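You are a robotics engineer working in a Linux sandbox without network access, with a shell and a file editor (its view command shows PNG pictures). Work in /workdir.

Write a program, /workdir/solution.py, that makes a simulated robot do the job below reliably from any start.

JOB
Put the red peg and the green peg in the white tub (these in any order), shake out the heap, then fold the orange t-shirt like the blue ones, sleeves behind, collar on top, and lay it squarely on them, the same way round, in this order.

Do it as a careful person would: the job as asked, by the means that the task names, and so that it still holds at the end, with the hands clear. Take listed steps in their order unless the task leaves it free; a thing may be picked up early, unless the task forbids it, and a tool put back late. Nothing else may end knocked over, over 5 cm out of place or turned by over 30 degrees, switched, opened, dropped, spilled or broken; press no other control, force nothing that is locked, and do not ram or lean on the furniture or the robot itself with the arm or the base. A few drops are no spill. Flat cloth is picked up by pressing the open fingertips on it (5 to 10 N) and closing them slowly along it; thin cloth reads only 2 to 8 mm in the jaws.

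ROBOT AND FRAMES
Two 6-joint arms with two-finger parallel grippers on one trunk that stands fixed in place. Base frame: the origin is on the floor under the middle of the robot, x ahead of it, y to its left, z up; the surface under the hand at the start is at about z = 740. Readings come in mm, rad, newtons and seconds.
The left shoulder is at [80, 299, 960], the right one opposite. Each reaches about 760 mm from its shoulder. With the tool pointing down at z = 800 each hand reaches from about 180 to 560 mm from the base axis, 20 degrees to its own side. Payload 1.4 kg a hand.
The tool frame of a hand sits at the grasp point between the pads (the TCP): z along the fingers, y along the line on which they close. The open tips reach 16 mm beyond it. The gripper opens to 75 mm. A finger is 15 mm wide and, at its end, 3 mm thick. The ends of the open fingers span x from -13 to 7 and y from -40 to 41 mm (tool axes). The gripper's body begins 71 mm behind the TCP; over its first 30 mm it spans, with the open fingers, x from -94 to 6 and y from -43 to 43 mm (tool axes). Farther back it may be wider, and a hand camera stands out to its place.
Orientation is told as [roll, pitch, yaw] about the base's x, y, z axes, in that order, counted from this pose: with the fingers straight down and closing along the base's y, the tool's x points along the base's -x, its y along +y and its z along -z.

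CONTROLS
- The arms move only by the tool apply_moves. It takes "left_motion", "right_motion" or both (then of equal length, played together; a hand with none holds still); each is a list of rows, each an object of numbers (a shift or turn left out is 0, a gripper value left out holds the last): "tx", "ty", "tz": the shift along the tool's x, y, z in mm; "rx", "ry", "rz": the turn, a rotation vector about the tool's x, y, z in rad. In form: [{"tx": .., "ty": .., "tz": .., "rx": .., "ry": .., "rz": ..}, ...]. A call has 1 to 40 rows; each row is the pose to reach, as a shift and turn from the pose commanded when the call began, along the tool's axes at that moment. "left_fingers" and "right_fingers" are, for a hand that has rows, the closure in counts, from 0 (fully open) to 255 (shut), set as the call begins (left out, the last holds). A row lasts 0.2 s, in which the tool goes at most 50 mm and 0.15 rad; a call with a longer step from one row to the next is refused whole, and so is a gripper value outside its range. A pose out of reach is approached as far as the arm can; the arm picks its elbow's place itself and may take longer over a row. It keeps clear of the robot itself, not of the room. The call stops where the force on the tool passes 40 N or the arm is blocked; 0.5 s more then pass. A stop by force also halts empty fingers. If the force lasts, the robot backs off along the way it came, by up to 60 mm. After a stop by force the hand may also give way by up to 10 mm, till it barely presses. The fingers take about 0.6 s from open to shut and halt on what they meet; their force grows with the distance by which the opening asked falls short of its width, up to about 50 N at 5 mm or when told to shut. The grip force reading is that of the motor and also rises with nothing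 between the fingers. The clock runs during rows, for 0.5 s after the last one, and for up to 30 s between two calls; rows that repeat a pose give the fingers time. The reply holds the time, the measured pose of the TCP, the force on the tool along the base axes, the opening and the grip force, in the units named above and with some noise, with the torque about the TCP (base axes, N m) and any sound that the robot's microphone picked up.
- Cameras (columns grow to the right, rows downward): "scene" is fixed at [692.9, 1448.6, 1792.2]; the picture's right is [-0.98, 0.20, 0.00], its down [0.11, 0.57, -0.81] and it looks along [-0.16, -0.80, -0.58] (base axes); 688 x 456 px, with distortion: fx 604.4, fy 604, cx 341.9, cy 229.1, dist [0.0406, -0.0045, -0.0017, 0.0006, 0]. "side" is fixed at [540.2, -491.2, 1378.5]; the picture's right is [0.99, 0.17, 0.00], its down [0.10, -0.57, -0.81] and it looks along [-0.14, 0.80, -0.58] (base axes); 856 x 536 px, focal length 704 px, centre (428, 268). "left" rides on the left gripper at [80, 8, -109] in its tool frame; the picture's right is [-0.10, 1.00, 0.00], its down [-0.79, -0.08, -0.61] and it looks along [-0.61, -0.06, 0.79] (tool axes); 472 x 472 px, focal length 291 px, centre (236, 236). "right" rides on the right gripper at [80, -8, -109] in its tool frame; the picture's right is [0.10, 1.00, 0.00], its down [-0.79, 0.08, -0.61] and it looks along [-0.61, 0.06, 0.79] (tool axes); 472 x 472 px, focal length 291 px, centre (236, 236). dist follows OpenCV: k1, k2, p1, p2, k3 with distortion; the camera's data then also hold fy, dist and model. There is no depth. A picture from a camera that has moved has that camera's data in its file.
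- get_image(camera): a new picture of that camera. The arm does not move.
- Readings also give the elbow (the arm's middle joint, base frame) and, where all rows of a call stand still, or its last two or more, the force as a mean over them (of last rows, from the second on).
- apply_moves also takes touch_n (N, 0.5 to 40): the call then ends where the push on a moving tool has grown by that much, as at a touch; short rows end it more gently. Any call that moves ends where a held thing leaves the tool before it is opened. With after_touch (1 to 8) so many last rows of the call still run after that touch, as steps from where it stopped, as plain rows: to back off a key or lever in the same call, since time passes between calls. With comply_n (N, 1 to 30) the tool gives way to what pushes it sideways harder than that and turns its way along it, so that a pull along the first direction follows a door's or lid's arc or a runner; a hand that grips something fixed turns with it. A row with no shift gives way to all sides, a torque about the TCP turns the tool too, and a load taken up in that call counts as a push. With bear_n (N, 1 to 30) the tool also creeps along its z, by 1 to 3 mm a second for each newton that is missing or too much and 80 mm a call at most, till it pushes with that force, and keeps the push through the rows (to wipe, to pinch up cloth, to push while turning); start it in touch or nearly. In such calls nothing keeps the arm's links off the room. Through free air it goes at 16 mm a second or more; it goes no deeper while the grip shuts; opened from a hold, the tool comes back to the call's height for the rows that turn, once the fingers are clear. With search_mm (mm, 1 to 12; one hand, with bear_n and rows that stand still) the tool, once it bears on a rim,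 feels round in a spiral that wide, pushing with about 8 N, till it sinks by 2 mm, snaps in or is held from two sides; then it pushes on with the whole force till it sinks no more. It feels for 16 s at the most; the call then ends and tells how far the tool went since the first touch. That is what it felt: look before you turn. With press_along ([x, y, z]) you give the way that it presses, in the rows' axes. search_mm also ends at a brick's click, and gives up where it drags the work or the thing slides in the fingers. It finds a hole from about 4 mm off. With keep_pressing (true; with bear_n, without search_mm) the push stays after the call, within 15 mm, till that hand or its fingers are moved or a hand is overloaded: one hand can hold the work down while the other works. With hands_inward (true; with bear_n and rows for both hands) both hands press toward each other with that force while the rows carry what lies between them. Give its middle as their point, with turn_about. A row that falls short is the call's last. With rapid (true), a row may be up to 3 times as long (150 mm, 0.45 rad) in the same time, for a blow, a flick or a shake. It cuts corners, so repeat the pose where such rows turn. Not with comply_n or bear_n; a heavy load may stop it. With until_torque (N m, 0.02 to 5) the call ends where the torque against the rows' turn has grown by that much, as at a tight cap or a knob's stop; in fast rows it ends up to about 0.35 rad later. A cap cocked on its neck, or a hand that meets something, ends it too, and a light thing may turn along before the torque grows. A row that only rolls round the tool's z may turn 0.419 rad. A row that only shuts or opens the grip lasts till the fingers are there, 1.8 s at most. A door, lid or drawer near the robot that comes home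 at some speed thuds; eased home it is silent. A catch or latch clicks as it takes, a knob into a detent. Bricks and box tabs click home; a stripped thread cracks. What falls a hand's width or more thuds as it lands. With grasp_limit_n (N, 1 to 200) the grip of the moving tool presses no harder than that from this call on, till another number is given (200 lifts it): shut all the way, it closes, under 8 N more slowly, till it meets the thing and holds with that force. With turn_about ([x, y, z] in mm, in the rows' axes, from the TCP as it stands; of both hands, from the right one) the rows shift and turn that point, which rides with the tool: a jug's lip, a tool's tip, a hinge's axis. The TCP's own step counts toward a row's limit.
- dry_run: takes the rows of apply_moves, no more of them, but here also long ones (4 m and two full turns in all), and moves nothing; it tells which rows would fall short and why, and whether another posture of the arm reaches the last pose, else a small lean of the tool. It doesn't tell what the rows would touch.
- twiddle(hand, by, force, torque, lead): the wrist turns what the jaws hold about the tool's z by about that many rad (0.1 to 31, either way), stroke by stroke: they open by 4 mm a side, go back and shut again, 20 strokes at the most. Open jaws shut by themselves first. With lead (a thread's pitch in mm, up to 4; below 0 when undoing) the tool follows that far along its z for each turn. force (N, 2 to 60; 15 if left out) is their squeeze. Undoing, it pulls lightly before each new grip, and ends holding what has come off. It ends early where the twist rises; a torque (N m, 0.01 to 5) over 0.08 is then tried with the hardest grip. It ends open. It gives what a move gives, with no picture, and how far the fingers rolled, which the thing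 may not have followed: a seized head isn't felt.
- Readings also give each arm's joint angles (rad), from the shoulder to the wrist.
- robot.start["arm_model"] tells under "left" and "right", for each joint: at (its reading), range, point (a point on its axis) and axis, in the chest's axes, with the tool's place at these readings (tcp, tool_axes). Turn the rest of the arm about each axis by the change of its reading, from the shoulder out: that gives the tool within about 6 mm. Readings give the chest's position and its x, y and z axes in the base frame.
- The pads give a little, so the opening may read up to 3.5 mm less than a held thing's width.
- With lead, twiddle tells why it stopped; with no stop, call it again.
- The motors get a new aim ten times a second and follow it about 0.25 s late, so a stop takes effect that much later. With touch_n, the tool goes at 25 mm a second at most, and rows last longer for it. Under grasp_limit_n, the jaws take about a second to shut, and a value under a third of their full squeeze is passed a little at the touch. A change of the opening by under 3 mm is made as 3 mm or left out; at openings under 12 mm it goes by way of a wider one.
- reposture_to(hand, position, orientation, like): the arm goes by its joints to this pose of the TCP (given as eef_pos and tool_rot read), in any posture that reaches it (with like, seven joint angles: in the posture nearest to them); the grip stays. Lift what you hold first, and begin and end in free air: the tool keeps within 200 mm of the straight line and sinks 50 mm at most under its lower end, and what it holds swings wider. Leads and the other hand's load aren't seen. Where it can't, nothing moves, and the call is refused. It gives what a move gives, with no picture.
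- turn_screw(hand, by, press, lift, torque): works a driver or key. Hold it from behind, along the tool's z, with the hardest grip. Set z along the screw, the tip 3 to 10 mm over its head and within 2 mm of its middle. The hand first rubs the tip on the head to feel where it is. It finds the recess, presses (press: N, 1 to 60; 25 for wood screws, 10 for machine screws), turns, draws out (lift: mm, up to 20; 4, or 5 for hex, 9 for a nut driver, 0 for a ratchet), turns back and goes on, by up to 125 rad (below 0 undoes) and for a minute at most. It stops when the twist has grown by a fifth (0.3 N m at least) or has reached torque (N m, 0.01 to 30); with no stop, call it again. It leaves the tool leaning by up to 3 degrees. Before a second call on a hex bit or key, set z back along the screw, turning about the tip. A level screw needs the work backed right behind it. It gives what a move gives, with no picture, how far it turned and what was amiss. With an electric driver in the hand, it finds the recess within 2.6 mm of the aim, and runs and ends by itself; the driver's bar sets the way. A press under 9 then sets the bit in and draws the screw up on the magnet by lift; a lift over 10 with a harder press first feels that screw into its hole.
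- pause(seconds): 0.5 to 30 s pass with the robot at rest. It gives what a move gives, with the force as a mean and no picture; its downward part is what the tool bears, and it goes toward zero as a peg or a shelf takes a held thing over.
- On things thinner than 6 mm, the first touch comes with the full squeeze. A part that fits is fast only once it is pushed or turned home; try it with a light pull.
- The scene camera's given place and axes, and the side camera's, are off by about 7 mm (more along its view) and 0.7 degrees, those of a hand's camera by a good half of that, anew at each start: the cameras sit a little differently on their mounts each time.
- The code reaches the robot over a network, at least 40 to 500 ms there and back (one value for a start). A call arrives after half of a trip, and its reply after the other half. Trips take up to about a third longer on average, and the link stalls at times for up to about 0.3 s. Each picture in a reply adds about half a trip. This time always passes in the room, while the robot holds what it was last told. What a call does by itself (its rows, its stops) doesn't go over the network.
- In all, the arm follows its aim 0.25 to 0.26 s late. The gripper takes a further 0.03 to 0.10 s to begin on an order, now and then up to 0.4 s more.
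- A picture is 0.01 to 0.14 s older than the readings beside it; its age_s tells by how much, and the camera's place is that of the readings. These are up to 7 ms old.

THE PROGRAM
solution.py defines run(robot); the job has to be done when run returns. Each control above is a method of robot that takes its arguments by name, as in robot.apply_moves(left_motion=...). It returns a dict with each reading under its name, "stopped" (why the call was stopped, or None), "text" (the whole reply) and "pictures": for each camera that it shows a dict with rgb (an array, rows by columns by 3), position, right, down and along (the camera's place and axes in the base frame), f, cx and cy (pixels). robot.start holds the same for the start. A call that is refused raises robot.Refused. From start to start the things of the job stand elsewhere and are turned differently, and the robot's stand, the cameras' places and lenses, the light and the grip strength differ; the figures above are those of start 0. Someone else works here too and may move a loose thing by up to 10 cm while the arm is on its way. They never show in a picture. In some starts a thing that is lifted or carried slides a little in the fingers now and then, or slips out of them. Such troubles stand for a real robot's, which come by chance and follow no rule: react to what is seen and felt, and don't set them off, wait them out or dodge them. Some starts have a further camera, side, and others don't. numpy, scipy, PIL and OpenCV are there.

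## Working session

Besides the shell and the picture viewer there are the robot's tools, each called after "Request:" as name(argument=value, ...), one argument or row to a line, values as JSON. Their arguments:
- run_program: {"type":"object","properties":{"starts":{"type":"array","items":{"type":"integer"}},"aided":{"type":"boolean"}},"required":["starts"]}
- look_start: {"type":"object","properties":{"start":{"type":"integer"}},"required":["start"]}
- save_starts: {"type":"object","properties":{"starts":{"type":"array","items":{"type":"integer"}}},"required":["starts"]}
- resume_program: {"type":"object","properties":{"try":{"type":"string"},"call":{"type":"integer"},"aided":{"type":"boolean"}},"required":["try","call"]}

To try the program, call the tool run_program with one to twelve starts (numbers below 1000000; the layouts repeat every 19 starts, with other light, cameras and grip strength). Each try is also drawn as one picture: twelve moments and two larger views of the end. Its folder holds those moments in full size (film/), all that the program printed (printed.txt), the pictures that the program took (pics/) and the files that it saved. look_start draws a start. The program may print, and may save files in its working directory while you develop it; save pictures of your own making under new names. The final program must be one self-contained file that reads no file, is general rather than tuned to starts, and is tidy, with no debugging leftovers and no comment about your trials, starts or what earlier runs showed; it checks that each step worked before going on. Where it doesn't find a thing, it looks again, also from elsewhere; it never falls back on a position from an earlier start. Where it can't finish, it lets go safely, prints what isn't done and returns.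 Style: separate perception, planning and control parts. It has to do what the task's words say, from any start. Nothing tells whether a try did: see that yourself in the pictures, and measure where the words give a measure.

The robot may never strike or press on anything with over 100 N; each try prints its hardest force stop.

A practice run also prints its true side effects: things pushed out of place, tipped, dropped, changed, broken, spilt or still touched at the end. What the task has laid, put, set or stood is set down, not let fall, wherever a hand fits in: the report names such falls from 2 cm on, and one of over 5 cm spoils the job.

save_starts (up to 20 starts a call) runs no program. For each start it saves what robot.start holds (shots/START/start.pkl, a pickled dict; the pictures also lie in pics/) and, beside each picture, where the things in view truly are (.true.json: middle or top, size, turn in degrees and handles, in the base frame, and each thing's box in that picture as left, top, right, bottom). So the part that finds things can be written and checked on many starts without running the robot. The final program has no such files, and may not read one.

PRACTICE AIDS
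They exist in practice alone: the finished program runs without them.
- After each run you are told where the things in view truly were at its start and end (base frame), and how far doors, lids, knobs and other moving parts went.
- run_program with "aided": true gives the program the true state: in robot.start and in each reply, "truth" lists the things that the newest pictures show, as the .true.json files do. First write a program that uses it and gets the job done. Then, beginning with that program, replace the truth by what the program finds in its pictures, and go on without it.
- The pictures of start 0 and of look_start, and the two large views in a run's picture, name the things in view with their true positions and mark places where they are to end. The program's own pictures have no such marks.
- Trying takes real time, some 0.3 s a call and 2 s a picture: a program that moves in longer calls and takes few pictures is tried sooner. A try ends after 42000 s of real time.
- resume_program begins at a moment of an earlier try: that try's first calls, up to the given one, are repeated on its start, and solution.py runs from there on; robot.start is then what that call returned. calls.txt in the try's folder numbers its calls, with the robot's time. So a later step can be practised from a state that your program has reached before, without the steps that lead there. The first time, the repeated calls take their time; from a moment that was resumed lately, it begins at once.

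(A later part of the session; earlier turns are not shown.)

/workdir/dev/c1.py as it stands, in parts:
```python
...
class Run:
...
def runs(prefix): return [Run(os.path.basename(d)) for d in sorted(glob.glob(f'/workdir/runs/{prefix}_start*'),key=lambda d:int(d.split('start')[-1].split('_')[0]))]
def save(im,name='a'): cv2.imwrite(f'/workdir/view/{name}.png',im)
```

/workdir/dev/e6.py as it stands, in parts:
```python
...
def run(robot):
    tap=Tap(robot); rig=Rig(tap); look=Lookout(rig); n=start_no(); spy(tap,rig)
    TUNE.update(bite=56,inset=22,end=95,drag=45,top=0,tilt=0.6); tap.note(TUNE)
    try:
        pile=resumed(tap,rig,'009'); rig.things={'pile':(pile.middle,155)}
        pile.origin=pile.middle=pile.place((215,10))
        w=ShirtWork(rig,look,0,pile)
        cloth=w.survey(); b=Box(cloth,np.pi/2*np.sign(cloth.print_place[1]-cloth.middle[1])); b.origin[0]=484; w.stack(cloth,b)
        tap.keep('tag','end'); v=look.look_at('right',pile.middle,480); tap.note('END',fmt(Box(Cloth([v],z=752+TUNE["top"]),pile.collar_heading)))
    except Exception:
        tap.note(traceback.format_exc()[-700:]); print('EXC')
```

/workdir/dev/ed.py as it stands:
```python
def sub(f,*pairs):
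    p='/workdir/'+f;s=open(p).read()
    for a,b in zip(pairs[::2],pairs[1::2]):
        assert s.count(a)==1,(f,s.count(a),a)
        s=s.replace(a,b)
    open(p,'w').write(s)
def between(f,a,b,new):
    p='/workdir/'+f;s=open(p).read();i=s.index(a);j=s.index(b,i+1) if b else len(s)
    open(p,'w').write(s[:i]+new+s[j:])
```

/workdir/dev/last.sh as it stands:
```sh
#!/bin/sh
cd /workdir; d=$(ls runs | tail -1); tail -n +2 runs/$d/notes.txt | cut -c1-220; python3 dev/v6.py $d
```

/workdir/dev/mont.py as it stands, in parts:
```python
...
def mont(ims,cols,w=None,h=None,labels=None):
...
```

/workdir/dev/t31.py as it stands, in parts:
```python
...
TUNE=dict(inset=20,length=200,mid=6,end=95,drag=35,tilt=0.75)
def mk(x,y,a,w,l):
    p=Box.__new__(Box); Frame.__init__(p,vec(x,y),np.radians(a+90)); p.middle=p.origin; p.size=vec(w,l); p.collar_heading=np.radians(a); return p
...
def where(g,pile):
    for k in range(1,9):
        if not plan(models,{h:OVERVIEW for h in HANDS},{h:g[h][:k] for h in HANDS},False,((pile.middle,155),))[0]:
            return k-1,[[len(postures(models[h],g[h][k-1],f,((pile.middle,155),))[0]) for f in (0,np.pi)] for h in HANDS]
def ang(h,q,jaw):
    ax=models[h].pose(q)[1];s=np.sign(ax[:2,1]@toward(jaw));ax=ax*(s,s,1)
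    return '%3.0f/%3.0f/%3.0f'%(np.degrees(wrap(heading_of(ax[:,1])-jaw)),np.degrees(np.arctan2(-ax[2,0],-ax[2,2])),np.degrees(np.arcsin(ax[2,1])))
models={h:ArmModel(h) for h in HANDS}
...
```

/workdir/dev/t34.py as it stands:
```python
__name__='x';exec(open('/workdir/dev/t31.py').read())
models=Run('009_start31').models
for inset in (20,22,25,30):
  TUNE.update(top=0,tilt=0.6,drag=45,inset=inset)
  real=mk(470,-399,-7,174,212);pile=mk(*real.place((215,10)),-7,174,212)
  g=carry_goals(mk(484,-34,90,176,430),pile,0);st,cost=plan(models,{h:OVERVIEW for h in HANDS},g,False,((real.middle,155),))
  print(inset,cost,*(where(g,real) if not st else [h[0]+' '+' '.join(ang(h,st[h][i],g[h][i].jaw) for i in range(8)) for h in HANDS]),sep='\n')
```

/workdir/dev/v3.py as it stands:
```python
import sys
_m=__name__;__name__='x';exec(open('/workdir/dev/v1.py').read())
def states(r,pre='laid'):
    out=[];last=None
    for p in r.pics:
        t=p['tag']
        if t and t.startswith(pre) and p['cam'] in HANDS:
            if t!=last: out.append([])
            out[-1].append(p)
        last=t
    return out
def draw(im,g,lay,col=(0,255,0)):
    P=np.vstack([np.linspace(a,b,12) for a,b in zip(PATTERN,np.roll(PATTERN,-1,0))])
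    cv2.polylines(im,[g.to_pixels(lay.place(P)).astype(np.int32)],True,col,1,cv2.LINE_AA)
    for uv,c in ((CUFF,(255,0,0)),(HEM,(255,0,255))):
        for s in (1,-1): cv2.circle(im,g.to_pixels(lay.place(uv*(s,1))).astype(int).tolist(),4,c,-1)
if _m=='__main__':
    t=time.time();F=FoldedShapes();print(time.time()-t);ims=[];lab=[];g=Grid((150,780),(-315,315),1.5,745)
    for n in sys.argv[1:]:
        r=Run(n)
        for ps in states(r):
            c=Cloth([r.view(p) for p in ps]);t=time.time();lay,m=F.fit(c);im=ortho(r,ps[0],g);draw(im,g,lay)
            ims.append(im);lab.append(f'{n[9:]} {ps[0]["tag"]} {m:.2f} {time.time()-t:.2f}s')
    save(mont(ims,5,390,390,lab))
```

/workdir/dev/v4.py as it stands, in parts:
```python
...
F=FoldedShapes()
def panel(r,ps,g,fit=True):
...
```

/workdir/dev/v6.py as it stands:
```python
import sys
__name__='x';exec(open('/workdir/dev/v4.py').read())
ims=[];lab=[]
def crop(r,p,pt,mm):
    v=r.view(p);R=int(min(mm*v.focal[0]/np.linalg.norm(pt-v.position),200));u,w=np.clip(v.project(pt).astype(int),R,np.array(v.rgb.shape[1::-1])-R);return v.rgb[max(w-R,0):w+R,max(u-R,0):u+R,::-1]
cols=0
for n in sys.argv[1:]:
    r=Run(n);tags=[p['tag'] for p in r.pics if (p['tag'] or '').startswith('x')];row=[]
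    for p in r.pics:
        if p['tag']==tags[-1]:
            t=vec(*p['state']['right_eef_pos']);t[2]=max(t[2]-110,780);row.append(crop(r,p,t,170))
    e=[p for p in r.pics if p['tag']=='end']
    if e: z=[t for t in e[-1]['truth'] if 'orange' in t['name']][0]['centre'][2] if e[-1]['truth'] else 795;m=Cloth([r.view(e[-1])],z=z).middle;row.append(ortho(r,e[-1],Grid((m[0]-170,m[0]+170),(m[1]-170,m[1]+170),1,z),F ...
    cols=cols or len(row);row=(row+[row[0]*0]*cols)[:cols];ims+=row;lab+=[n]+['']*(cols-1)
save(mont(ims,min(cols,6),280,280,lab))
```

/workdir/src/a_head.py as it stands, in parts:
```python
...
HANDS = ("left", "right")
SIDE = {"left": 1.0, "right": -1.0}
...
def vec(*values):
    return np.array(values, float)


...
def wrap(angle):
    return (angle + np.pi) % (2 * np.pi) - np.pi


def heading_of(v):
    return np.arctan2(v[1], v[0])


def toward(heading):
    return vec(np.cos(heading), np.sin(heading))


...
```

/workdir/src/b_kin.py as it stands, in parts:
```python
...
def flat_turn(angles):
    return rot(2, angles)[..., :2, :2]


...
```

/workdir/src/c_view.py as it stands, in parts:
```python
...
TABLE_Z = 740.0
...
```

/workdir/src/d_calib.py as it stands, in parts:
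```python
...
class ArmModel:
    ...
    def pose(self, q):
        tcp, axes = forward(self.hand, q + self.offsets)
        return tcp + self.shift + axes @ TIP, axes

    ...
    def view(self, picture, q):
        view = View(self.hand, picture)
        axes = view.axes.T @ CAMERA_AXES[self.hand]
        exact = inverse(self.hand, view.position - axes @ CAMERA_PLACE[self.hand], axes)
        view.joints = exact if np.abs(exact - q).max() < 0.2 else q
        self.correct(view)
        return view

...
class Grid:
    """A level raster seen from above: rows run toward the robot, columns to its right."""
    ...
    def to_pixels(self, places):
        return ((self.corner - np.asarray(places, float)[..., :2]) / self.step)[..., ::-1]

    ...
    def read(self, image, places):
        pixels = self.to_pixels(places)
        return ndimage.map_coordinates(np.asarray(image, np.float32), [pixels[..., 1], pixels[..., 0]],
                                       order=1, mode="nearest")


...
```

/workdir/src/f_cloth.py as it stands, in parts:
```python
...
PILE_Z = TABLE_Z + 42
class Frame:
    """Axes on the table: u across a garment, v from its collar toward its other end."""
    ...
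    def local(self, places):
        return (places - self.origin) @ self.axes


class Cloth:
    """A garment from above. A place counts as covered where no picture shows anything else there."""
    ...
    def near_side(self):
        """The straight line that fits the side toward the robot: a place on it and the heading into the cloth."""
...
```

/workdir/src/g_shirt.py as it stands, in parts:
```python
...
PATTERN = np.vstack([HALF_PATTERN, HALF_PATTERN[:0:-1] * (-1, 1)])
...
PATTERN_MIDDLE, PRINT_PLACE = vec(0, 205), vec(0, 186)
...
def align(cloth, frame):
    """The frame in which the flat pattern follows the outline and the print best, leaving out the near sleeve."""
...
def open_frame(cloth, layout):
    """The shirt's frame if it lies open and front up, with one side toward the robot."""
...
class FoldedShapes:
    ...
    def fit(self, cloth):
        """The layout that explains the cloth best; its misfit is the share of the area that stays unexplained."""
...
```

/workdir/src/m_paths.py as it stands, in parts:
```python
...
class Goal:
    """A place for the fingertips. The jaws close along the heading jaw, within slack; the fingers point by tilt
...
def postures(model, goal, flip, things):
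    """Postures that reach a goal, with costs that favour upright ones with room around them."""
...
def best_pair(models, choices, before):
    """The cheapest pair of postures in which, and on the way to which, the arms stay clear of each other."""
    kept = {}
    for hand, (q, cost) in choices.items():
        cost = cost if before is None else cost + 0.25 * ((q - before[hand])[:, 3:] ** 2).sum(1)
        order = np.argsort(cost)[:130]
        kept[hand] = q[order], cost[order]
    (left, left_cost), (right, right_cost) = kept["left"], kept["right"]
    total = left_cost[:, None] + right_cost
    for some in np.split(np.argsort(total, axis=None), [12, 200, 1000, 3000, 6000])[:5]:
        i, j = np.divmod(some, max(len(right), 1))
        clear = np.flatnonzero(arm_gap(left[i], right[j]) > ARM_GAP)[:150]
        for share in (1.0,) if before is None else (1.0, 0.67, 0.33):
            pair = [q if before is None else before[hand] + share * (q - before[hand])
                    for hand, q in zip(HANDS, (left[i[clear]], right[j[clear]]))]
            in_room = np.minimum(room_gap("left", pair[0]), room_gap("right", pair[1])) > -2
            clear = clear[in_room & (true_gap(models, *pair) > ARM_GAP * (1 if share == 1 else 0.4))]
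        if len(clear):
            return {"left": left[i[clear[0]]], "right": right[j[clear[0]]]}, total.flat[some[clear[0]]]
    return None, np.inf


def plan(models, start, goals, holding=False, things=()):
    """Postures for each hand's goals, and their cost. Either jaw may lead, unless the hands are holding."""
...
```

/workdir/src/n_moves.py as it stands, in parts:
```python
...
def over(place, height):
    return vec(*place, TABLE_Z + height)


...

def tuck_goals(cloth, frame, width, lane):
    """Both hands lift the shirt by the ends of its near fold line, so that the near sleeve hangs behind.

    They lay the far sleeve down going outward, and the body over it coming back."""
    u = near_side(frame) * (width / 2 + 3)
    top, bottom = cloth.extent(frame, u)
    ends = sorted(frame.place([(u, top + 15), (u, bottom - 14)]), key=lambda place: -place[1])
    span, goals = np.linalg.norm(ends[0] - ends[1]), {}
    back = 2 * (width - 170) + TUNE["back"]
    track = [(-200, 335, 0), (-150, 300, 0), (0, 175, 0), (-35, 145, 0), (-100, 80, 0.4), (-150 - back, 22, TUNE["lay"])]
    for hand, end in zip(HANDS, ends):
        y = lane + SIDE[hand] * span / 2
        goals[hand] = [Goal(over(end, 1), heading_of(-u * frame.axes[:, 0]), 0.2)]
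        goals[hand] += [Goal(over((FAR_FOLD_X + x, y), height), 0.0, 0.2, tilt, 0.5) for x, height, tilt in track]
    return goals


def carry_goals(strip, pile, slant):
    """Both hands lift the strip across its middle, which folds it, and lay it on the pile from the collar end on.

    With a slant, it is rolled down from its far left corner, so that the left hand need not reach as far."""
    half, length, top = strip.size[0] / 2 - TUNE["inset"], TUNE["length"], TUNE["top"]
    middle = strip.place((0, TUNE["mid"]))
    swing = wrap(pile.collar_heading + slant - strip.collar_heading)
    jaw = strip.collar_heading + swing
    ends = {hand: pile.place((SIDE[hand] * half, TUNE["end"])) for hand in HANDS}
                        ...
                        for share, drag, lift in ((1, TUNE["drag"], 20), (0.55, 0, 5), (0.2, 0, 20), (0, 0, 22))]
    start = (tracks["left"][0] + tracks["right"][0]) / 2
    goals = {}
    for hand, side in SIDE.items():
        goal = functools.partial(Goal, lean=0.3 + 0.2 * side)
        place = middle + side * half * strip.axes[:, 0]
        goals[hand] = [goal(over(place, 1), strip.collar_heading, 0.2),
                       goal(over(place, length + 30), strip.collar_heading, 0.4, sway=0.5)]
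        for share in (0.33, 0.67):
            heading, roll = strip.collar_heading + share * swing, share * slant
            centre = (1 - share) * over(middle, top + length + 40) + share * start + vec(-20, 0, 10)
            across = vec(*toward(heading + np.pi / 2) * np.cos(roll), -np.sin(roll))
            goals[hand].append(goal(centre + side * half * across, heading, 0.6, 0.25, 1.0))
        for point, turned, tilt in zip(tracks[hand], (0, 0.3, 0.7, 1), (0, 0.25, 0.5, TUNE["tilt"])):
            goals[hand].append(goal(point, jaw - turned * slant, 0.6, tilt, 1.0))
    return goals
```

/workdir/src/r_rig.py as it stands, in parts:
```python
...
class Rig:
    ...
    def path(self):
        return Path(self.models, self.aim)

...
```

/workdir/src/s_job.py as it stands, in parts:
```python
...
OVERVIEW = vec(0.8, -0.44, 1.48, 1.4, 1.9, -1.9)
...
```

```bash
cd /workdir; cat > dev/t35.py <<'E'
__name__='x';exec(open('/workdir/dev/t31.py').read())
for half in (45,55,65):
  print('half',half)
  for hd in (0,30,45,60,75,90):
    o=[]
    for x in (360,390,420,450,480):
        a=np.radians(hd);g={h:[Goal(over(vec(x,-20)+s*half*toward(a+np.pi/2),1),a,0.0,lean=0.3*s)] for h,s in SIDE.items()}
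        st,c=plan(models,{h:OVERVIEW for h in HANDS},g)
        o.append('%d: '%x+(' '.join(ang(h,st[h][0],a).split('/')[1] for h in HANDS) if st else '   -   '))
    print(' ',hd,*o,sep=' | ')
E
python3 dev/t35.py
```

```text
19
half 45
  | 0 | 360:  15 -30 | 390:  15 -30 | 420:  15 -30 | 450:  15 -30 | 480:  15 -30
  | 30 | 360:  23 -30 | 390:  22 -30 | 420:  22 -30 | 450:  23 -30 | 480:  30 -23
  | 45 | 360:    -    | 390:  22 -30 | 420:  30 -22 | 450:  30 -30 | 480:    -   
  | 60 | 360:    -    | 390:    -    | 420:    -    | 450:    -    | 480:    -   
  | 75 | 360:    -    | 390:    -    | 420:    -    | 450:    -    | 480:    -   
  | 90 | 360:    -    | 390:    -    | 420:    -    | 450:    -    | 480:    -   
half 55
  | 0 | 360:  22 -23 | 390:  22 -22 | 420:  23 -23 | 450:  23 -23 | 480:  22 -23
  | 30 | 360:  22 -23 | 390:  22 -22 | 420:  23 -22 | 450:  22 -22 | 480:  23 -22
  | 45 | 360:    -    | 390:  22 -22 | 420:  23 -23 | 450:  30 -22 | 480:  38 -15
  | 60 | 360:    -    | 390:    -    | 420:    -    | 450:    -    | 480:    -   
  | 75 | 360:    -    | 390:    -    | 420:    -    | 450:    -    | 480:    -   
  | 90 | 360:    -    | 390:    -    | 420:    -    | 450:    -    | 480:    -   
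half 65
  | 0 | 360:  15 -23 | 390:  15 -23 | 420:  15 -22 | 450:  15 -22 | 480:  15 -23
  | 30 | 360:  22 -15 | 390:  23 -15 | 420:  23 -15 | 450:  15 -22 | 480:  22 -15
  | 45 | 360:   7 -38 | 390:  22 -15 | 420:  22 -15 | 450:  23 -23 | 480:  30 -15
  | 60 | 360:    -    | 390:    -    | 420:  30  -8 | 450:  37   0 | 480:    -   
  | 75 | 360:    -    | 390:    -    | 420:    -    | 450:    -    | 480:    -   
  | 90 | 360:    -    | 390:    -    | 420:    -    | 450:    -    | 480:    -   
```

```bash
cd /workdir; python3 - <<'E'
import sys;sys.path.insert(0,'dev')
from ed import *
sub('dev/t34.py','(20,22,25,30)','(14,16,18,19)')
E
python3 dev/t34.py
```

```text
19
14
1.3721134399884496
l  11/ 30/ -0  11/ 52/-14 -11/ 53/ 72 -11/ 37/ 57  11/ 30/ 57   0/ 30/ 29   0/ 30/ 29 -11/ 23/ 34
r   0/ 22/  0   0/ 30/ 14   0/ 15/ 29   0/  0/ 29 -11/-22/ 14   0/ -0/ 14   0/  0/ 14   0/  0/ 20
16
1.3768677316605222
l  11/ 30/  0  11/ 52/-14 -11/ 53/ 72 -11/ 38/ 57  11/ 30/ 57   0/ 30/ 29 -11/ 30/ 29 -11/ 30/ 34
r   0/ 22/  0   0/ 30/ 14   0/ 15/ 29   0/ -0/ 29 -11/-22/ 14   0/  0/ 14   0/  7/ 14   0/  7/ 20
18
1.4177667320940381
l  11/ 38/  0  11/ 53/-14 -11/ 53/ 72 -11/ 38/ 57  11/ 30/ 57   0/ 30/ 29 -11/ 30/ 29 -11/ 30/ 34
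r   0/ 23/ -0   0/ 30/ 14   0/ 15/ 29   0/ -0/ 29 -11/-22/ 14   0/ -0/  0   0/ -0/ 14   0/  7/ 20
19
1.4271772640744864
l  11/ 37/ -0  11/ 45/-14 -11/ 53/ 72 -11/ 38/ 57  11/ 30/ 57   0/ 30/ 29 -11/ 30/ 29 -11/ 30/ 34
r   0/ 22/ -0 -11/ 30/ 14   0/ 15/ 29   0/  0/ 29 -11/-23/ 14   0/ -0/  0   0/  0/ 14   0/  0/ 20
```

```bash
cd /workdir; python3 - <<'E'
import sys;sys.path.insert(0,'dev')
from ed import *
sub('src/n_moves.py','(1 - share) * over(middle, top + length + 40) + share * start + vec(-20, 0, 10)','over((420, middle[1]), top + length + 30)','(0.33, 0.67)','(0.5, 1.0)')
sub('dev/e6.py','inset=22','inset=17','(215,10)','(240,10)')
sub('dev/t34.py','(14,16,18,19)','(17,)')
E
python3 dev/t34.py; dev/build.sh dev/spy.py dev/e6.py
```

```text
19
17
1.2666909439994074
l  11/ 38/ -0  11/ 53/-14 -34/ 45/ 43   0/ 30/ 29  11/ 37/ 57   0/ 30/ 29 -11/ 30/ 29 -11/ 30/ 34
r   0/ 22/ -0   0/ 30/ 14   0/ -0/ 14  11/ -0/ 14 -11/-22/ 14   0/  0/ -0   0/  7/ 14   0/  8/ 20
```

Request:
resume_program(
  try="009_start31",
  call=86,
  aided=true,
)

```text
start 31: the program ran to its end; ended at 218 s after 18 calls; force stops 0; side effects: none; picture: runs/015_start31/film.png
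truly, at the start (base frame, mm): red peg middle [469.0, 265.0, 748.0], turned -109.0 degrees; peg tub top [533.0, 414.0, 744.0], turned -75.0 degrees; green peg middle [571.0, 254.0, 748.0], turned -70.0 degrees; orange t-shirt middle [582.0, -11.0, 767.0], its own corners (two of the hem, then the upper outer ends) [[598.0, -42.0, 745.0], [603.0, -15.0, 741.0], [671.0, 49.0, 741.0], [486.0, -34.0, 742.0]], the middle of its top edge [570.0, 34.0, 743.0], 22% lying open; white tub middle [533.0, 414.0, 763.0], turned -75.0 degrees
truly, at the end (base frame, mm): red peg middle [540.0, 429.0, 752.0], turned -177.0 degrees; peg tub top [539.0, 415.0, 744.0], turned -81.0 degrees; green peg middle [546.0, 398.0, 752.0], turned -172.0 degrees; orange t-shirt middle [420.0, -141.0, 761.0], its own corners (two of the hem, then the upper outer ends) [[381.0, -120.0, 744.0], [475.0, -161.0, 741.0], [476.0, -114.0, 747.0], [474.0, -106.0, 754.0]], the middle of its top edge [534.0, -126.0, 742.0], 25% lying open; folded blue t-shirt middle [481.0, -399.0, 771.0], turned -97.0 degrees; folded blue t-shirt middle [490.0, -414.0, 750.0], turned -99.0 degrees
```

```bash
/workdir/dev/last.sh
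```

```text
[5 178s 0m] S1 Cloth(725 sun) (0.47, 779.0)
[5 178s 0m] stack Cloth(725 sun) Box([484. -35.] [176. 435.] 90 over 9 fill 0.95)
[5 178s 0m] slant 0.0
[7 186s 1m]   pinched ('l', [413, -42], 'jaw', -78, 'w', 2.9) ('r', [555, -39], 'jaw', 91, 'w', 4.6)
[18 217s 8m] END Box([ 447. -141.] [211. 197.] 14 over 10 fill 0.87)
```

View /workdir/view/a.png

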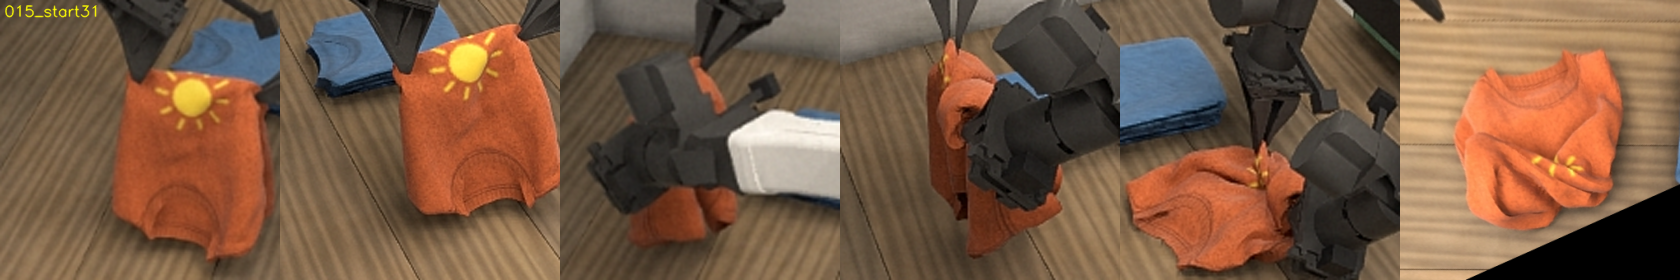

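```bash
cd /workdir; cat > dev/t36.py <<'E'
exec(open('/workdir/dev/c1.py').read())
r=Run(sys.argv[1])
for name,kw,res,t,cpu in [c for c in r.calls if c[0]=='apply_moves'][int(sys.argv[2]):int(sys.argv[3])]:
    o=[];P=[]
    for h in HANDS:
        q=np.delete(res[h+'_joint angles'],2);p,ax=r.models[h].pose(q);P.append(p);o+=[p.round(),'z',ax[:,2].round(2),'y',ax[:,1].round(2),'w',res[h+'_width']]
    print(len(kw.get('right_motion',[])),*o,np.linalg.norm(P[0]-P[1]).round())
print({h:(m.offsets,m.shift,m.camera_place) for h,m in r.models.items()})
E
python3 dev/t36.py 015_start31 -7 -1; python3 - <<'E'
import cv2,glob,sys
sys.path.insert(0,'/workdir/dev');from mont import mont
fs=sorted(glob.glob('/workdir/runs/015_start31/pics/*side.png'))
cv2.imwrite('/workdir/view/a.png',mont([cv2.imread(f) for f in fs],3,660,500))
E
```

```text
19 [416. -46. 750.] z [ 0.5   0.1  -0.86] y [ 0.22 -0.98  0.02] w 55.7 [557. -35. 747.] z [ 0.39  0.01 -0.92] y [-0.02  1.    0.01] w 56.0 141.0
5 [411. -44. 752.] z [ 0.51  0.1  -0.86] y [ 0.22 -0.98  0.01] w 2.9 [553. -38. 752.] z [ 0.38  0.01 -0.92] y [-0.02  1.    0.  ] w 4.6 142.0
9 [412. -44. 961.] z [ 0.76  0.17 -0.62] y [ 0.21 -0.98 -0.01] w 2.9 [553. -41. 961.] z [ 0.48  0.2  -0.85] y [-0.01  0.97  0.23] w 4.6 141.0
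35 [ 639. -114.  961.] z [ 0.65 -0.6  -0.47] y [-0.54  0.07 -0.84] w 2.6 [ 626. -242.  958.] z [ 0.32  0.29 -0.9 ] y [ 0.93 -0.29  0.24] w 4.6 129.0
15 [408. -84. 771.] z [ 0.32 -0.65 -0.69] y [-0.77  0.25 -0.59] w 2.6 [ 389. -214.  761.] z [ 0.33 -0.15 -0.93] y [ 0.93 -0.11  0.34] w 4.6 131.0
22 [ 289.  184. 1222.] z [ 0.68 -0.29 -0.67] y [ 0.3  -0.72  0.63] w 27.8 [ 302. -189. 1212.] z [ 0.67  0.22 -0.71] y [-0.34 -0.76 -0.56] w 28.4 373.0
{'left': (array([-0.  , -0.  , -0.  , -0.09, -0.03,  0.03]), array([-22.18,   9.23,   0.71]), array([  80.18,   15.73, -110.79])), 'right': (array([-0.  , -0.  ,  0.  , -0.02,  0.  ,  0.02]), array([-5.94,  0.76,  1.27]), array([  75.26,  -10.84, -104.1 ]))}
```

View /workdir/view/a.png

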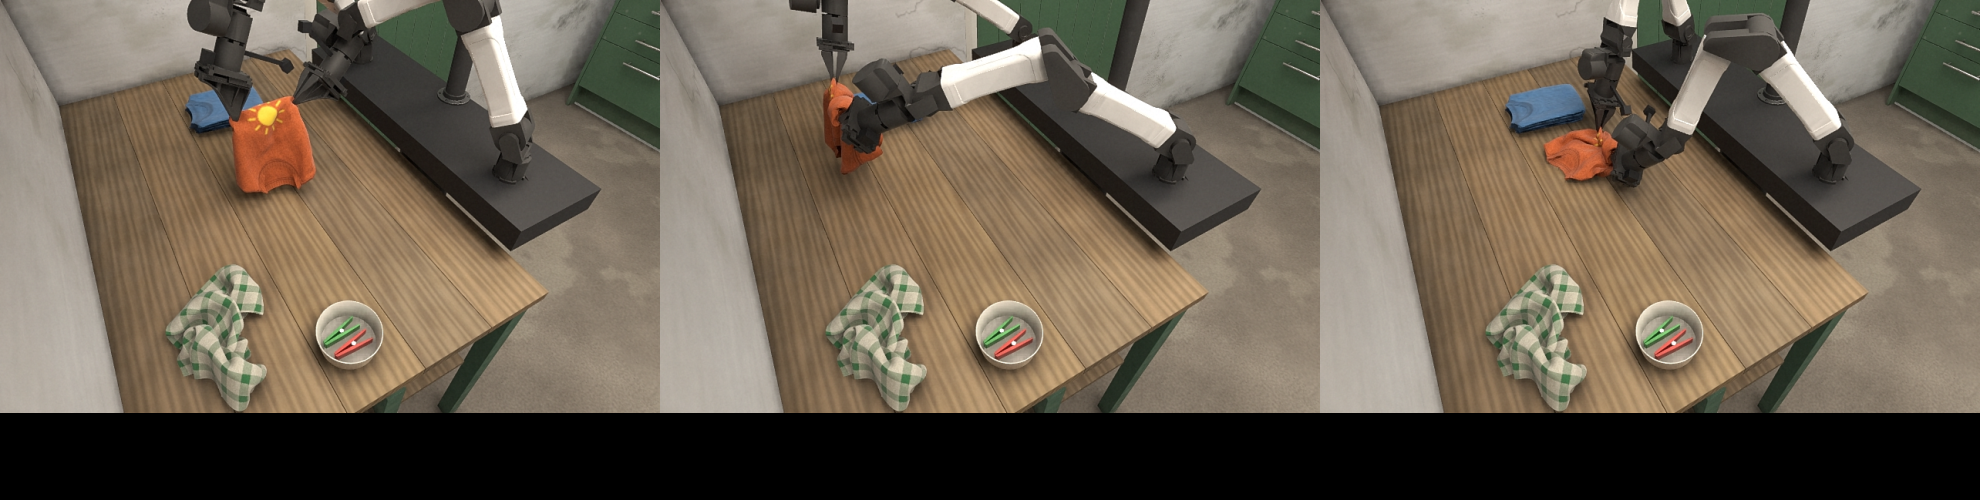

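```bash
cd /workdir; python3 - <<'E'
exec(open('/workdir/dev/c1.py').read())
for n in ('012','015'):
    print([c[2]['left_joint angles'][-1] for c in Run(n+'_start31').calls if c[0]=='apply_moves'])
from ed import *
sub('src/m_paths.py','''        cost = cost if before is None else cost + 0.25 * ((q - before[hand])[:, 3:] ** 2).sum(1)
''','''        if before is not None:
            changes = (q - before[hand])[:, 3:]
            untwisted = np.abs(changes[:, 2]) < 2.0
            q, cost = q[untwisted], (cost + 0.25 * (changes ** 2).sum(1))[untwisted]
''')
between('src/n_moves.py','def tuck_goals','def carry_goals','''def tuck_goals(cloth, frame, width, strip):
    """Both hands lift the shirt by the ends of its near fold line, so that the near sleeve hangs behind.

    They lay the far sleeve down going outward, and the body over it coming back."""
    side = near_side(frame)
    u = side * (width / 2 + 3)
    top, bottom = cloth.extent(frame, u)
    ends = vec(top + 15, bottom - 14)[::-side]
    outward, turned = (heading_of(-side * axes[:, 0]) for axes in (frame.axes, strip.axes))
    turned = outward + wrap(turned - outward)
    track = [(65, 300, 0), (-width / 2, 175, 0), (35 - width / 2, 145, 0), (15, 80, 0.4), (1.5 * width - 190, 22, 0.8)]
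    goals = {}
    for hand, v in zip(HANDS, ends):
        place = frame.place((u, v))
        goals[hand] = [Goal(over(place, 1), outward, 0.2), Goal(over(place + (25, 0), 335), outward, 0.2, sway=0.5)]
        goals[hand] += [Goal(over(strip.place((side * across, v - ends.mean())), height), turned, 0.2, tilt, 0.5)
                        for across, height, tilt in track]
    return goals


''')
E
cat > dev/t37.py <<'E'
__name__='x';exec(open('/workdir/dev/t31.py').read())
class C:
    def extent(s,f,u): return 22,425
for s in (1,-1):
  for hd in (30,40,50,60):
    for x in (450,480):
        a=np.radians(90*s+90);f=Frame(vec(440,0)-flat_turn(a)@PATTERN_MIDDLE,a)
        g=tuck_goals(C(),f,170,Frame(vec(x,0),np.radians(s*hd+90)))
        assert g['left'][0].point[1]>0
        st,c=plan(models,{h:OVERVIEW for h in HANDS},g)
        print(s*hd,x,'%.2f'%c,*(where(g,mk(480,-380,0,1,1)) if not st else [h[0]+' '+' '.join(ang(h,st[h][i],g[h][i].jaw) for i in (0,2,3,6)) for h in HANDS]))
E
python3 dev/t37.py
```

```text
[-1.897, -2.018, -2.011, -1.998, 1.829, 1.972, -1.892, -1.892]
[-1.899, -2.005, -1.998, -2.033, 1.745, 1.813, -1.899, -1.899]
19Traceback (most recent call last):
  File "/workdir/dev/t37.py", line 9, in <module>
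    assert g['left'][0].point[1]>0
           ^^^^^^^^^^^^^^^^^^^^^^^
AssertionError
```

```bash
cd /workdir; sed -i 's/\[::-side\]/[::side]/' src/n_moves.py; python3 dev/t37.py
```

```text
19
30 450 inf 6 [[12, 69], [0, 0]]
30 480 0.64 l   0/  0/  0  11/-30/ 14   0/-30/ 29  11/-15/ 32 r   0/ -0/  0  11/-15/ -0   0/  7/ -0 -11/ 22/ 17
40 450 inf 6 [[28, 85], [0, 0]]
40 480 0.55 l   0/  0/  0  11/-30/ 14   0/-23/ 29  11/ -0/ 32 r   0/ -0/  0  11/-15/  0   0/ -0/  0 -11/ 22/ 17
50 450 0.45 l   0/  0/  0   0/ -8/ 14 -11/-23/ 14   0/  0/ 32 r   0/ -0/  0  11/-15/  0   0/ -0/  0   0/ 37/ 17
50 480 0.46 l   0/  0/  0   0/-15/ 14   0/-15/ 29   0/ -0/ 32 r   0/ -0/  0  11/-15/  0   0/ -0/  0   0/ 23/ 17
60 450 0.38 l   0/  0/  0   0/ -7/ 14 -11/-15/ 14   0/  7/ 32 r   0/ -0/  0   0/-15/ -0   0/ -0/  0   0/ 22/ 17
60 480 0.39 l   0/  0/  0   0/-23/ 14   0/ -8/ 29   0/  8/ 32 r   0/ -0/  0   0/-15/  0   0/ -0/  0   0/ 22/ 32
-30 450 inf 6 [[0, 0], [68, 12]]
-30 480 0.64 l   0/  0/  0 -11/ 15/ -0   0/ -7/ -0  11/-22/ 17 r   0/ -0/  0 -11/ 30/ 14   0/ 30/ 29 -11/ 15/ 32
-40 450 inf 6 [[0, 0], [38, 28]]
-40 480 0.55 l   0/  0/  0 -11/ 15/  0   0/  0/  0  11/-22/ 17 r   0/ -0/  0 -11/ 30/ 14   0/ 23/ 29 -11/  0/ 32
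-50 450 0.45 l   0/  0/  0 -11/ 15/  0   0/  0/  0   0/-37/ 17 r   0/ -0/  0   0/  8/ 14  11/ 23/ 14   0/ -0/ 32
-50 480 0.46 l   0/  0/  0 -11/ 15/ -0   0/  0/  0   0/-23/ 17 r   0/ -0/  0   0/ 15/ 14   0/ 15/ 29   0/  0/ 32
-60 450 0.38 l   0/  0/  0   0/ 15/ -0   0/  0/  0   0/-22/ 17 r   0/ -0/  0   0/  7/ 14  11/ 15/ 14   0/ -7/ 32
-60 480 0.39 l   0/  0/  0   0/ 15/  0   0/  0/  0   0/-22/ 32 r   0/ -0/  0   0/ 23/ 14   0/  8/ 29   0/ -8/ 32
```

```bash
cd /workdir; python3 - <<'E'
import sys;sys.path.insert(0,'dev')
from ed import *
between('src/n_moves.py','def carry_goals',None,'''def carry_goals(strip, target, slant):
    """Both hands lift the strip across its middle, which folds it, and lay it on the pile from the collar end on.

    With a slant, it is rolled down from its far left corner, so that the left hand need not reach as far."""
    half, length, top = strip.size[0] / 2 - TUNE["inset"], TUNE["length"], PILE_Z - TABLE_Z
    middle = strip.place((0, TUNE["mid"]))
    swing = wrap(target.angle + slant - strip.angle)
    jaw = strip.collar_heading + swing
    corner = target.place((half, TUNE["end"] - length))
    tracks = {}
    for hand, side in SIDE.items():
        end = target.place((side * half, TUNE["end"]))
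        way = (corner - end) @ toward(jaw)
        tracks[hand] = [over(end + (share * way + drag) * toward(jaw), top + share * way + lift)
                        for share, drag, lift in ((1, TUNE["drag"], 20), (0.55, 0, 5), (0.2, 0, 20), (0, 0, 22))]
    lifted, start = over(middle, length + 40), (tracks["left"][0] + tracks["right"][0]) / 2
    goals = {}
    for hand, side in SIDE.items():
        goal = functools.partial(Goal, lean=0.15 + 0.4 * side)
        goals[hand] = [goal(over(middle + side * half * strip.axes[:, 0], 1), strip.collar_heading, 0.1)]
        for centre, turned, roll in ((lifted, 0, 0), ((lifted + start) / 2 + vec(-30, 0, 25), 0.7, slant / 2)):
            heading = strip.collar_heading + turned * swing
            across = vec(*toward(heading + np.pi / 2) * np.cos(roll), -np.sin(roll))
            goals[hand].append(goal(centre + side * half * across, heading, 0.4, 0.25, 0.75))
        for point, turned, tilt in zip(tracks[hand], (0, 0.3, 0.7, 1), (0.25, 0.5, 0.5, TUNE["tilt"])):
            goals[hand].append(goal(point, jaw - turned * slant, 0.6, tilt, 1.25))
    return goals
''')
between('dev/t31.py',"if __name__",None,'''if __name__=='__main__':
  for x,y,a in sorted(P,key=lambda p:p[2]):
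    pile=mk(x-2,y,a,174,212);o=[]
    for slant in (0,0.2,0.4):
        for off in range(0,130,10):
            g=carry_goals(mk(480,0,float(sys.argv[1]),174,430),Frame(pile.place((off,0)),pile.angle),slant)
            if not all(any(len(postures(models['left'],k,f,((pile.middle,155),))[0]) for f in (0,np.pi)) for k in g['left']): continue
            st,cost=plan(models,{h:OVERVIEW for h in HANDS},g,False,((pile.middle,155),))
            if st: break
        o.append(off)
    print('%d %d %3d'%(x,y,a),o,*([] if not st else [h[0]+' '+' '.join(ang(h,st[h][i],g[h][i].jaw) for i in (0,3,6)) for h in HANDS]))
''')
E
time python3 dev/t31.py 40; python3 dev/t31.py -40 | cut -c1-42
```

```text
19
19Traceback (most recent call last):
  File "/workdir/dev/t31.py", line 28, in <module>
    print('%d %d %3d'%(x,y,a),o,*([] if not st else [h[0]+' '+' '.join(ang(h,st[h][i],g[h][i].jaw) for i in (0,3,6)) for h in HANDS]))
                                            ^^
NameError: name 'st' is not defined. Did you mean: 'set'?

real	0m1.468s
user	0m1.586s
sys	0m0.080s
Traceback (most recent call last):
  File "/workdir/dev/t31.py", line 28, in <module>
    print('%d %d %3d'%(x,y,a),o,*([] if not st else [h[0]+' '+' '.join(ang(h,st[h][i],g[h][i].jaw) for i in (0,3,6)) for h in HANDS]))
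                                            ^^
NameError: name 'st' is not defined. Did you mean: 'set'?
```

```bash
cd /workdir; python3 - <<'E'
__name__='x';exec(open('/workdir/dev/t31.py').read())
print(sorted(P,key=lambda p:p[2])[0])
pile=mk(492,-390,-25,174,212)
g=carry_goals(mk(480,0,40,174,430),Frame(pile.place((100,0)),pile.angle),0)
for k in g['left']: print(k.point,k.jaw,[len(postures(models['left'],k,f,((pile.middle,155),))[0]) for f in (0,np.pi)])
E
```

```text
19
(494.0, -390.0, -25.0)
[432.34  47.47 741.  ] 0.6981317007977318 [21, 0]
[432.34  47.47 980.  ] 0.6981317007977318 [424, 5]
[ 544.7 -114.5 1016. ] -0.09599310885968815 [218, 67]
[ 689.46 -297.81 1002.  ] -0.43633231299858244 [0, 0]
[ 576.17 -244.99  897.  ] -0.43633231299858244 [209, 174]
[ 512.73 -215.4   842.  ] -0.43633231299858244 [417, 311]
[ 476.48 -198.5   804.  ] -0.43633231299858244 [259, 208]
```

```bash
cd /workdir; sed -i "s/Frame(pile.place((off,0)),pile.angle)/Frame(pile.middle+off*unit(BASE['left'][:2]-pile.middle),pile.angle)/" dev/t31.py; time python3 dev/t31.py 40; python3 dev/t31.py -40 | cut -c1-42 | paste - - -
```

```text
19
494 -390 -25 [120, 90, 60] l   0/ 30/  0  34/ 90/ 29   0/ 30/ 43 r   0/-15/  0  11/  0/ 29  -0/-15/ 29
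457 -352 -23 [60, 30, 0] l   0/ 30/  0  34/ 90/ 29   0/ 30/ 43 r   0/-15/  0   0/ -0/ 29   0/-15/ 29
454 -323 -17 [30, 0, 0] l   0/ 30/  0  11/ 75/ 29   0/ 30/ 43 r   0/-15/  0   0/ -7/ 29  -0/-15/ 29
457 -374 -14 [60, 20, 0] l   0/ 30/  0  23/ 82/ 14   0/ 30/ 43 r   0/-15/  0   0/ -0/ 29   0/-23/ 29
491 -358 -14 [70, 40, 0] l   0/ 38/  0  23/ 90/ 29   0/ 22/ 43 r   0/  0/  0   0/ -8/ 43   0/-15/ 29
477 -399  -7 [70, 40, 0] l   0/ 38/  0  11/ 90/ 29   0/ 38/ 43 r   0/  0/  0   0/  0/ 43   0/-23/ 43
458 -368  -6 [30, 0, 0] l   0/ 30/  0  11/ 68/ 29   0/ 37/ 29 r   0/-15/  0   0/ -0/ 29   0/-15/ 29
464 -377  -4 [40, 0, 0] l   0/ 30/  0  11/ 75/ 14   0/ 38/ 29 r   0/-15/  0   0/  0/ 29  -0/ -7/ 29
469 -343  -1 [10, 0, 0] l   0/ 30/  0   0/ 60/ 29   0/ 30/ 29 r   0/-15/  0   0/  0/ 29   0/ -7/ 29
452 -376   0 [20, 0, 0] l   0/ 30/  0   0/ 68/ 14   0/ 37/ 29 r   0/-15/  0   0/ -0/ 29   0/ -0/ 29
475 -357   6 [10, 0, 0] l   0/ 30/  0   0/ 60/ 29   0/ 38/ 29 r   0/-15/  0   0/  8/ 29 -11/-15/ 29
462 -373   9 [0, 0, 0] l   0/ 38/  0   0/ 60/ 14   0/ 45/ 29 r   0/  0/  0 -11/ 15/ 29   0/-22/ 43
477 -374   9 [10, 0, 0] l   0/ 38/  0   0/ 68/ 14   0/ 45/ 29 r   0/  0/  0   0/ 22/ 29   0/-23/ 43
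490 -435  16 [50, 10, 10] l   0/ 38/  0   0/ 75/ 14 -23/ 60/ 43 r   0/  0/  0 -11/ 22/ 29   0/-23/ 43
485 -412  17 [20, 0, 0] l   0/ 38/  0   0/ 68/ 14 -11/ 60/ 29 r   0/  0/  0   0/ 23/ 29   0/-22/ 43
477 -405  18 [10, 0, 0] l   0/ 38/  0   0/ 68/ 14 -11/ 60/ 29 r   0/  0/  0   0/ 23/ 29   0/-22/ 43
507 -389  26 [0, 0, 0] l   0/ 38/  0 -11/ 60/ 14 -23/ 60/ 29 r   0/  0/  0   0/ 15/ 43   0/-15/ 43
460 -402  30 [0, 0, 0] l   0/ 38/  0   0/ 60/ 14 -34/ 60/ 29 r   0/  0/  0   0/ 15/ 29   0/-15/ 43
486 -389  30 [0, 0, 0] l   0/ 38/  0 -11/ 60/ 14 -23/ 60/ 29 r   0/  0/  0   0/ 22/ 29   0/-15/ 43
19	494 -390 -25 [120, 90, 60] l   6/ 23/ -0  	457 -352 -23 [60, 30, 0] l   6/ 23/ -0  34
454 -323 -17 [20, 0, 0] l   6/ 23/ -0  -0/	457 -374 -14 [60, 20, 0] l   6/ 23/ -0  11	491 -358 -14 [70, 40, 0] l   6/ 23/ -0  23
477 -399  -7 [70, 40, 0] l   6/ 23/ -0  11	458 -368  -6 [30, 0, 0] l   6/ 23/ -0  11/	464 -377  -4 [40, 0, 0] l   6/ 23/ -0   0/
469 -343  -1 [10, 0, 0] l   6/ 23/ -0   0/	452 -376   0 [20, 0, 0] l   6/ 23/ -0   0/	475 -357   6 [10, 0, 0] l   6/ 23/ -0   0/
462 -373   9 [0, 0, 0] l   6/ 23/ -0   0/ 	477 -374   9 [10, 0, 0] l   6/ 23/ -0   0/	490 -435  16 [50, 10, 10] l   6/ 23/ -0 -1
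485 -412  17 [20, 0, 0] l   6/ 23/ -0   0/	477 -405  18 [10, 0, 0] l   6/ 23/ -0 -11/	507 -389  26 [0, 0, 0] l   6/ 23/ -0 -11/ 
460 -402  30 [0, 0, 0] l   6/ 23/ -0 -11/ 	486 -389  30 [0, 0, 0] l   6/ 23/ -0   0/ 	
real	0m14.395s
user	0m14.536s
sys	0m0.056s
```

```bash
cd /workdir; cat > dev/t29.py <<'E'
__name__='x';exec(open('/workdir/dev/v4.py').read())
ims=[];lab=[];g=Grid((170,770),(-290,310),1.6,745);_all=all
def all(c):
    global last
    last=''.join(str(i) for i,v in enumerate(c) if not v) if isinstance(c,tuple) else '';return _all(c)
for r in runs(sys.argv[1]):
    for ps in states(r,'s')[1:]:
        c=Cloth([r.view(p) for p in ps])
        if c.print_place is None or c.area<1.05e5: continue
        last='m';lay=F.fit(c);f=align(c,lay);ok=open_frame(c,lay);im,l=panel(r,ps,g,False)
        cv2.polylines(im,[g.to_pixels(f.place(PATTERN)).astype(np.int32)],1,(0,255,0) if ok else (255,0,0),1,cv2.LINE_AA)
        cv2.polylines(im,[g.to_pixels(c.outline).astype(np.int32)],1,(255,255,255),1)
        ims.append(im);lab.append(l+str(f.local(c.print_place).round())+' x'+last)
save(mont(ims,5,375,375,lab))
E
python3 dev/t29.py 009
```

```text
(no output)
```

View /workdir/view/a.png

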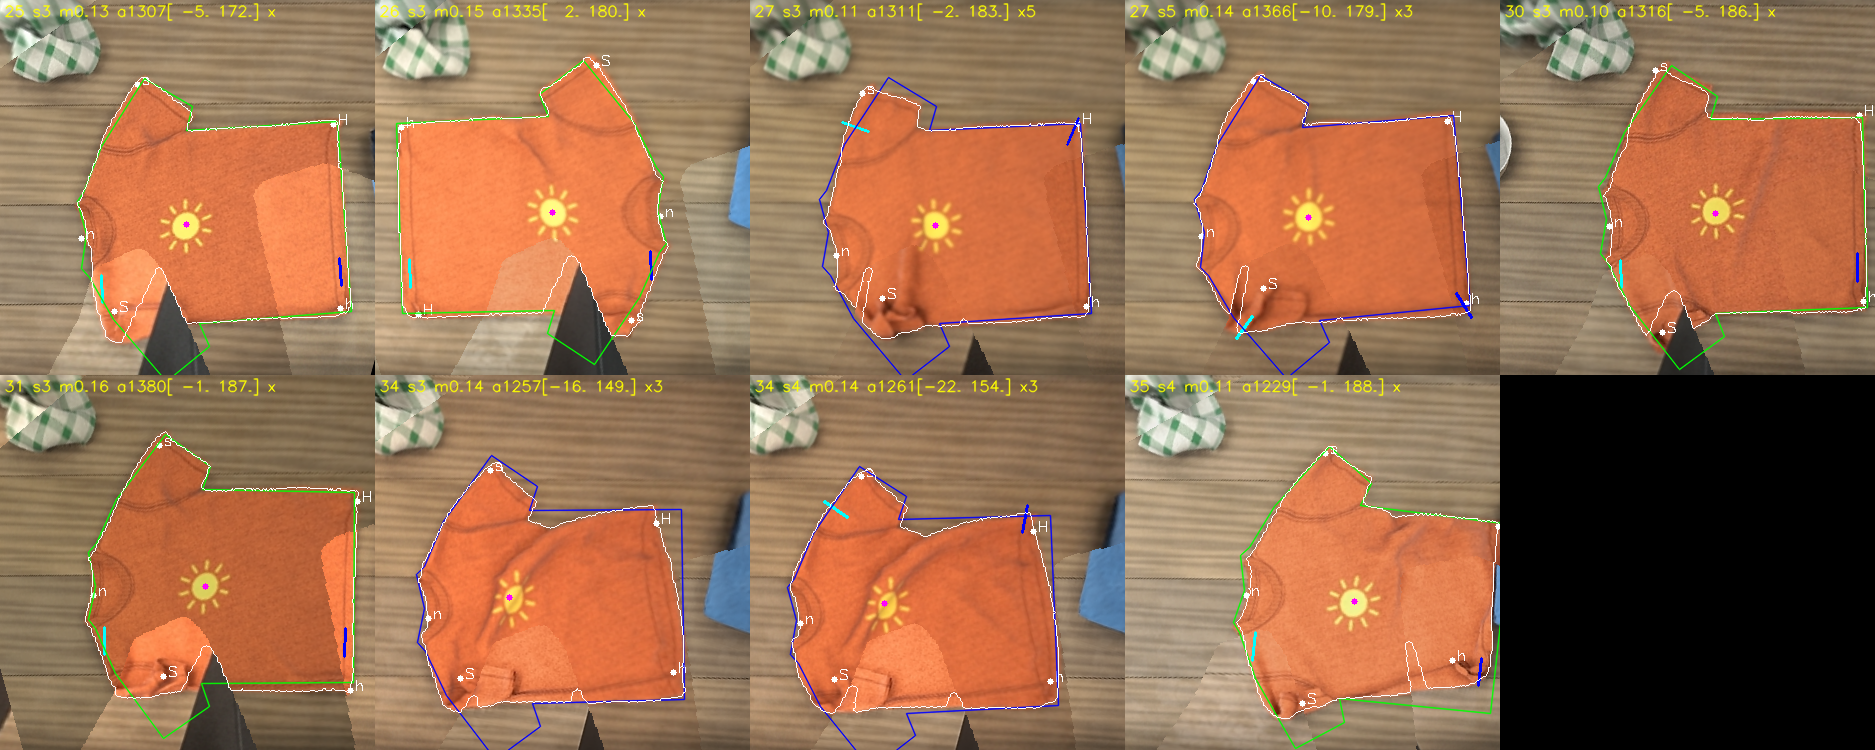

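```bash
cd /workdir; python3 dev/v4.py 009 24 28 29 32 33 27 34 35; grep -h "TROUBLE\|STOP\|short\|REFUSED" runs/009_start*/notes.txt | cut -c1-220
```

```text
[77 148s 20m] right hand out of reach, approached as far as the arm can: row 13 (row 13: the arm would meet the other arm; short by 25.0 mm and 0.07 rad)
[78 150s 20m] left hand out of reach, approached as far as the arm can: row 5 (row 5: the arm would meet the other arm; short by 45.0 mm and 0.07 rad)
[78 150s 20m] TROUBLE pinch a move fell short 0.0 0.0
[79 151s 20m] left hand out of reach, approached as far as the arm can: row 3 (row 3: the arm would meet the other arm; short by 5.0 mm and 0.0 rad)
[80 153s 20m] STOP stopped (right hand): the arm was blocked; the commanded pose is now the measured one
[84 159s 20m] STOP stopped in row 7 (left hand): the force on the tool passed its limit at 90 N (the readings are from after the stop); the commanded pose is now the measured one
[84 159s 20m] TROUBLE pinch stopped in row 7 (left hand): the force on the tool passed its limit at 90 N (the readings are from after the stop); the commanded pose is now the measured one 44.4 44.2
[71 106s 14m] TROUBLE pinch the cloth is not between the fingers 2.6 0.0
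[76 119s 16m] TROUBLE pinch the cloth is not between the fingers 2.6 0.0
[93 169s 28m] TROUBLE lay the cloth is not between the fingers 1.6 2.6
[76 131s 18m] TROUBLE pinch the cloth is not between the fingers 3.0 1.6
[63 124s 12m] STOP stopped in row 11 (left hand): the held thing left the tool; the commanded pose is now the measured one
[63 124s 12m] TROUBLE lay stopped in row 11 (left hand): the held thing left the tool; the commanded pose is now the measured one 0.0 3.8
```

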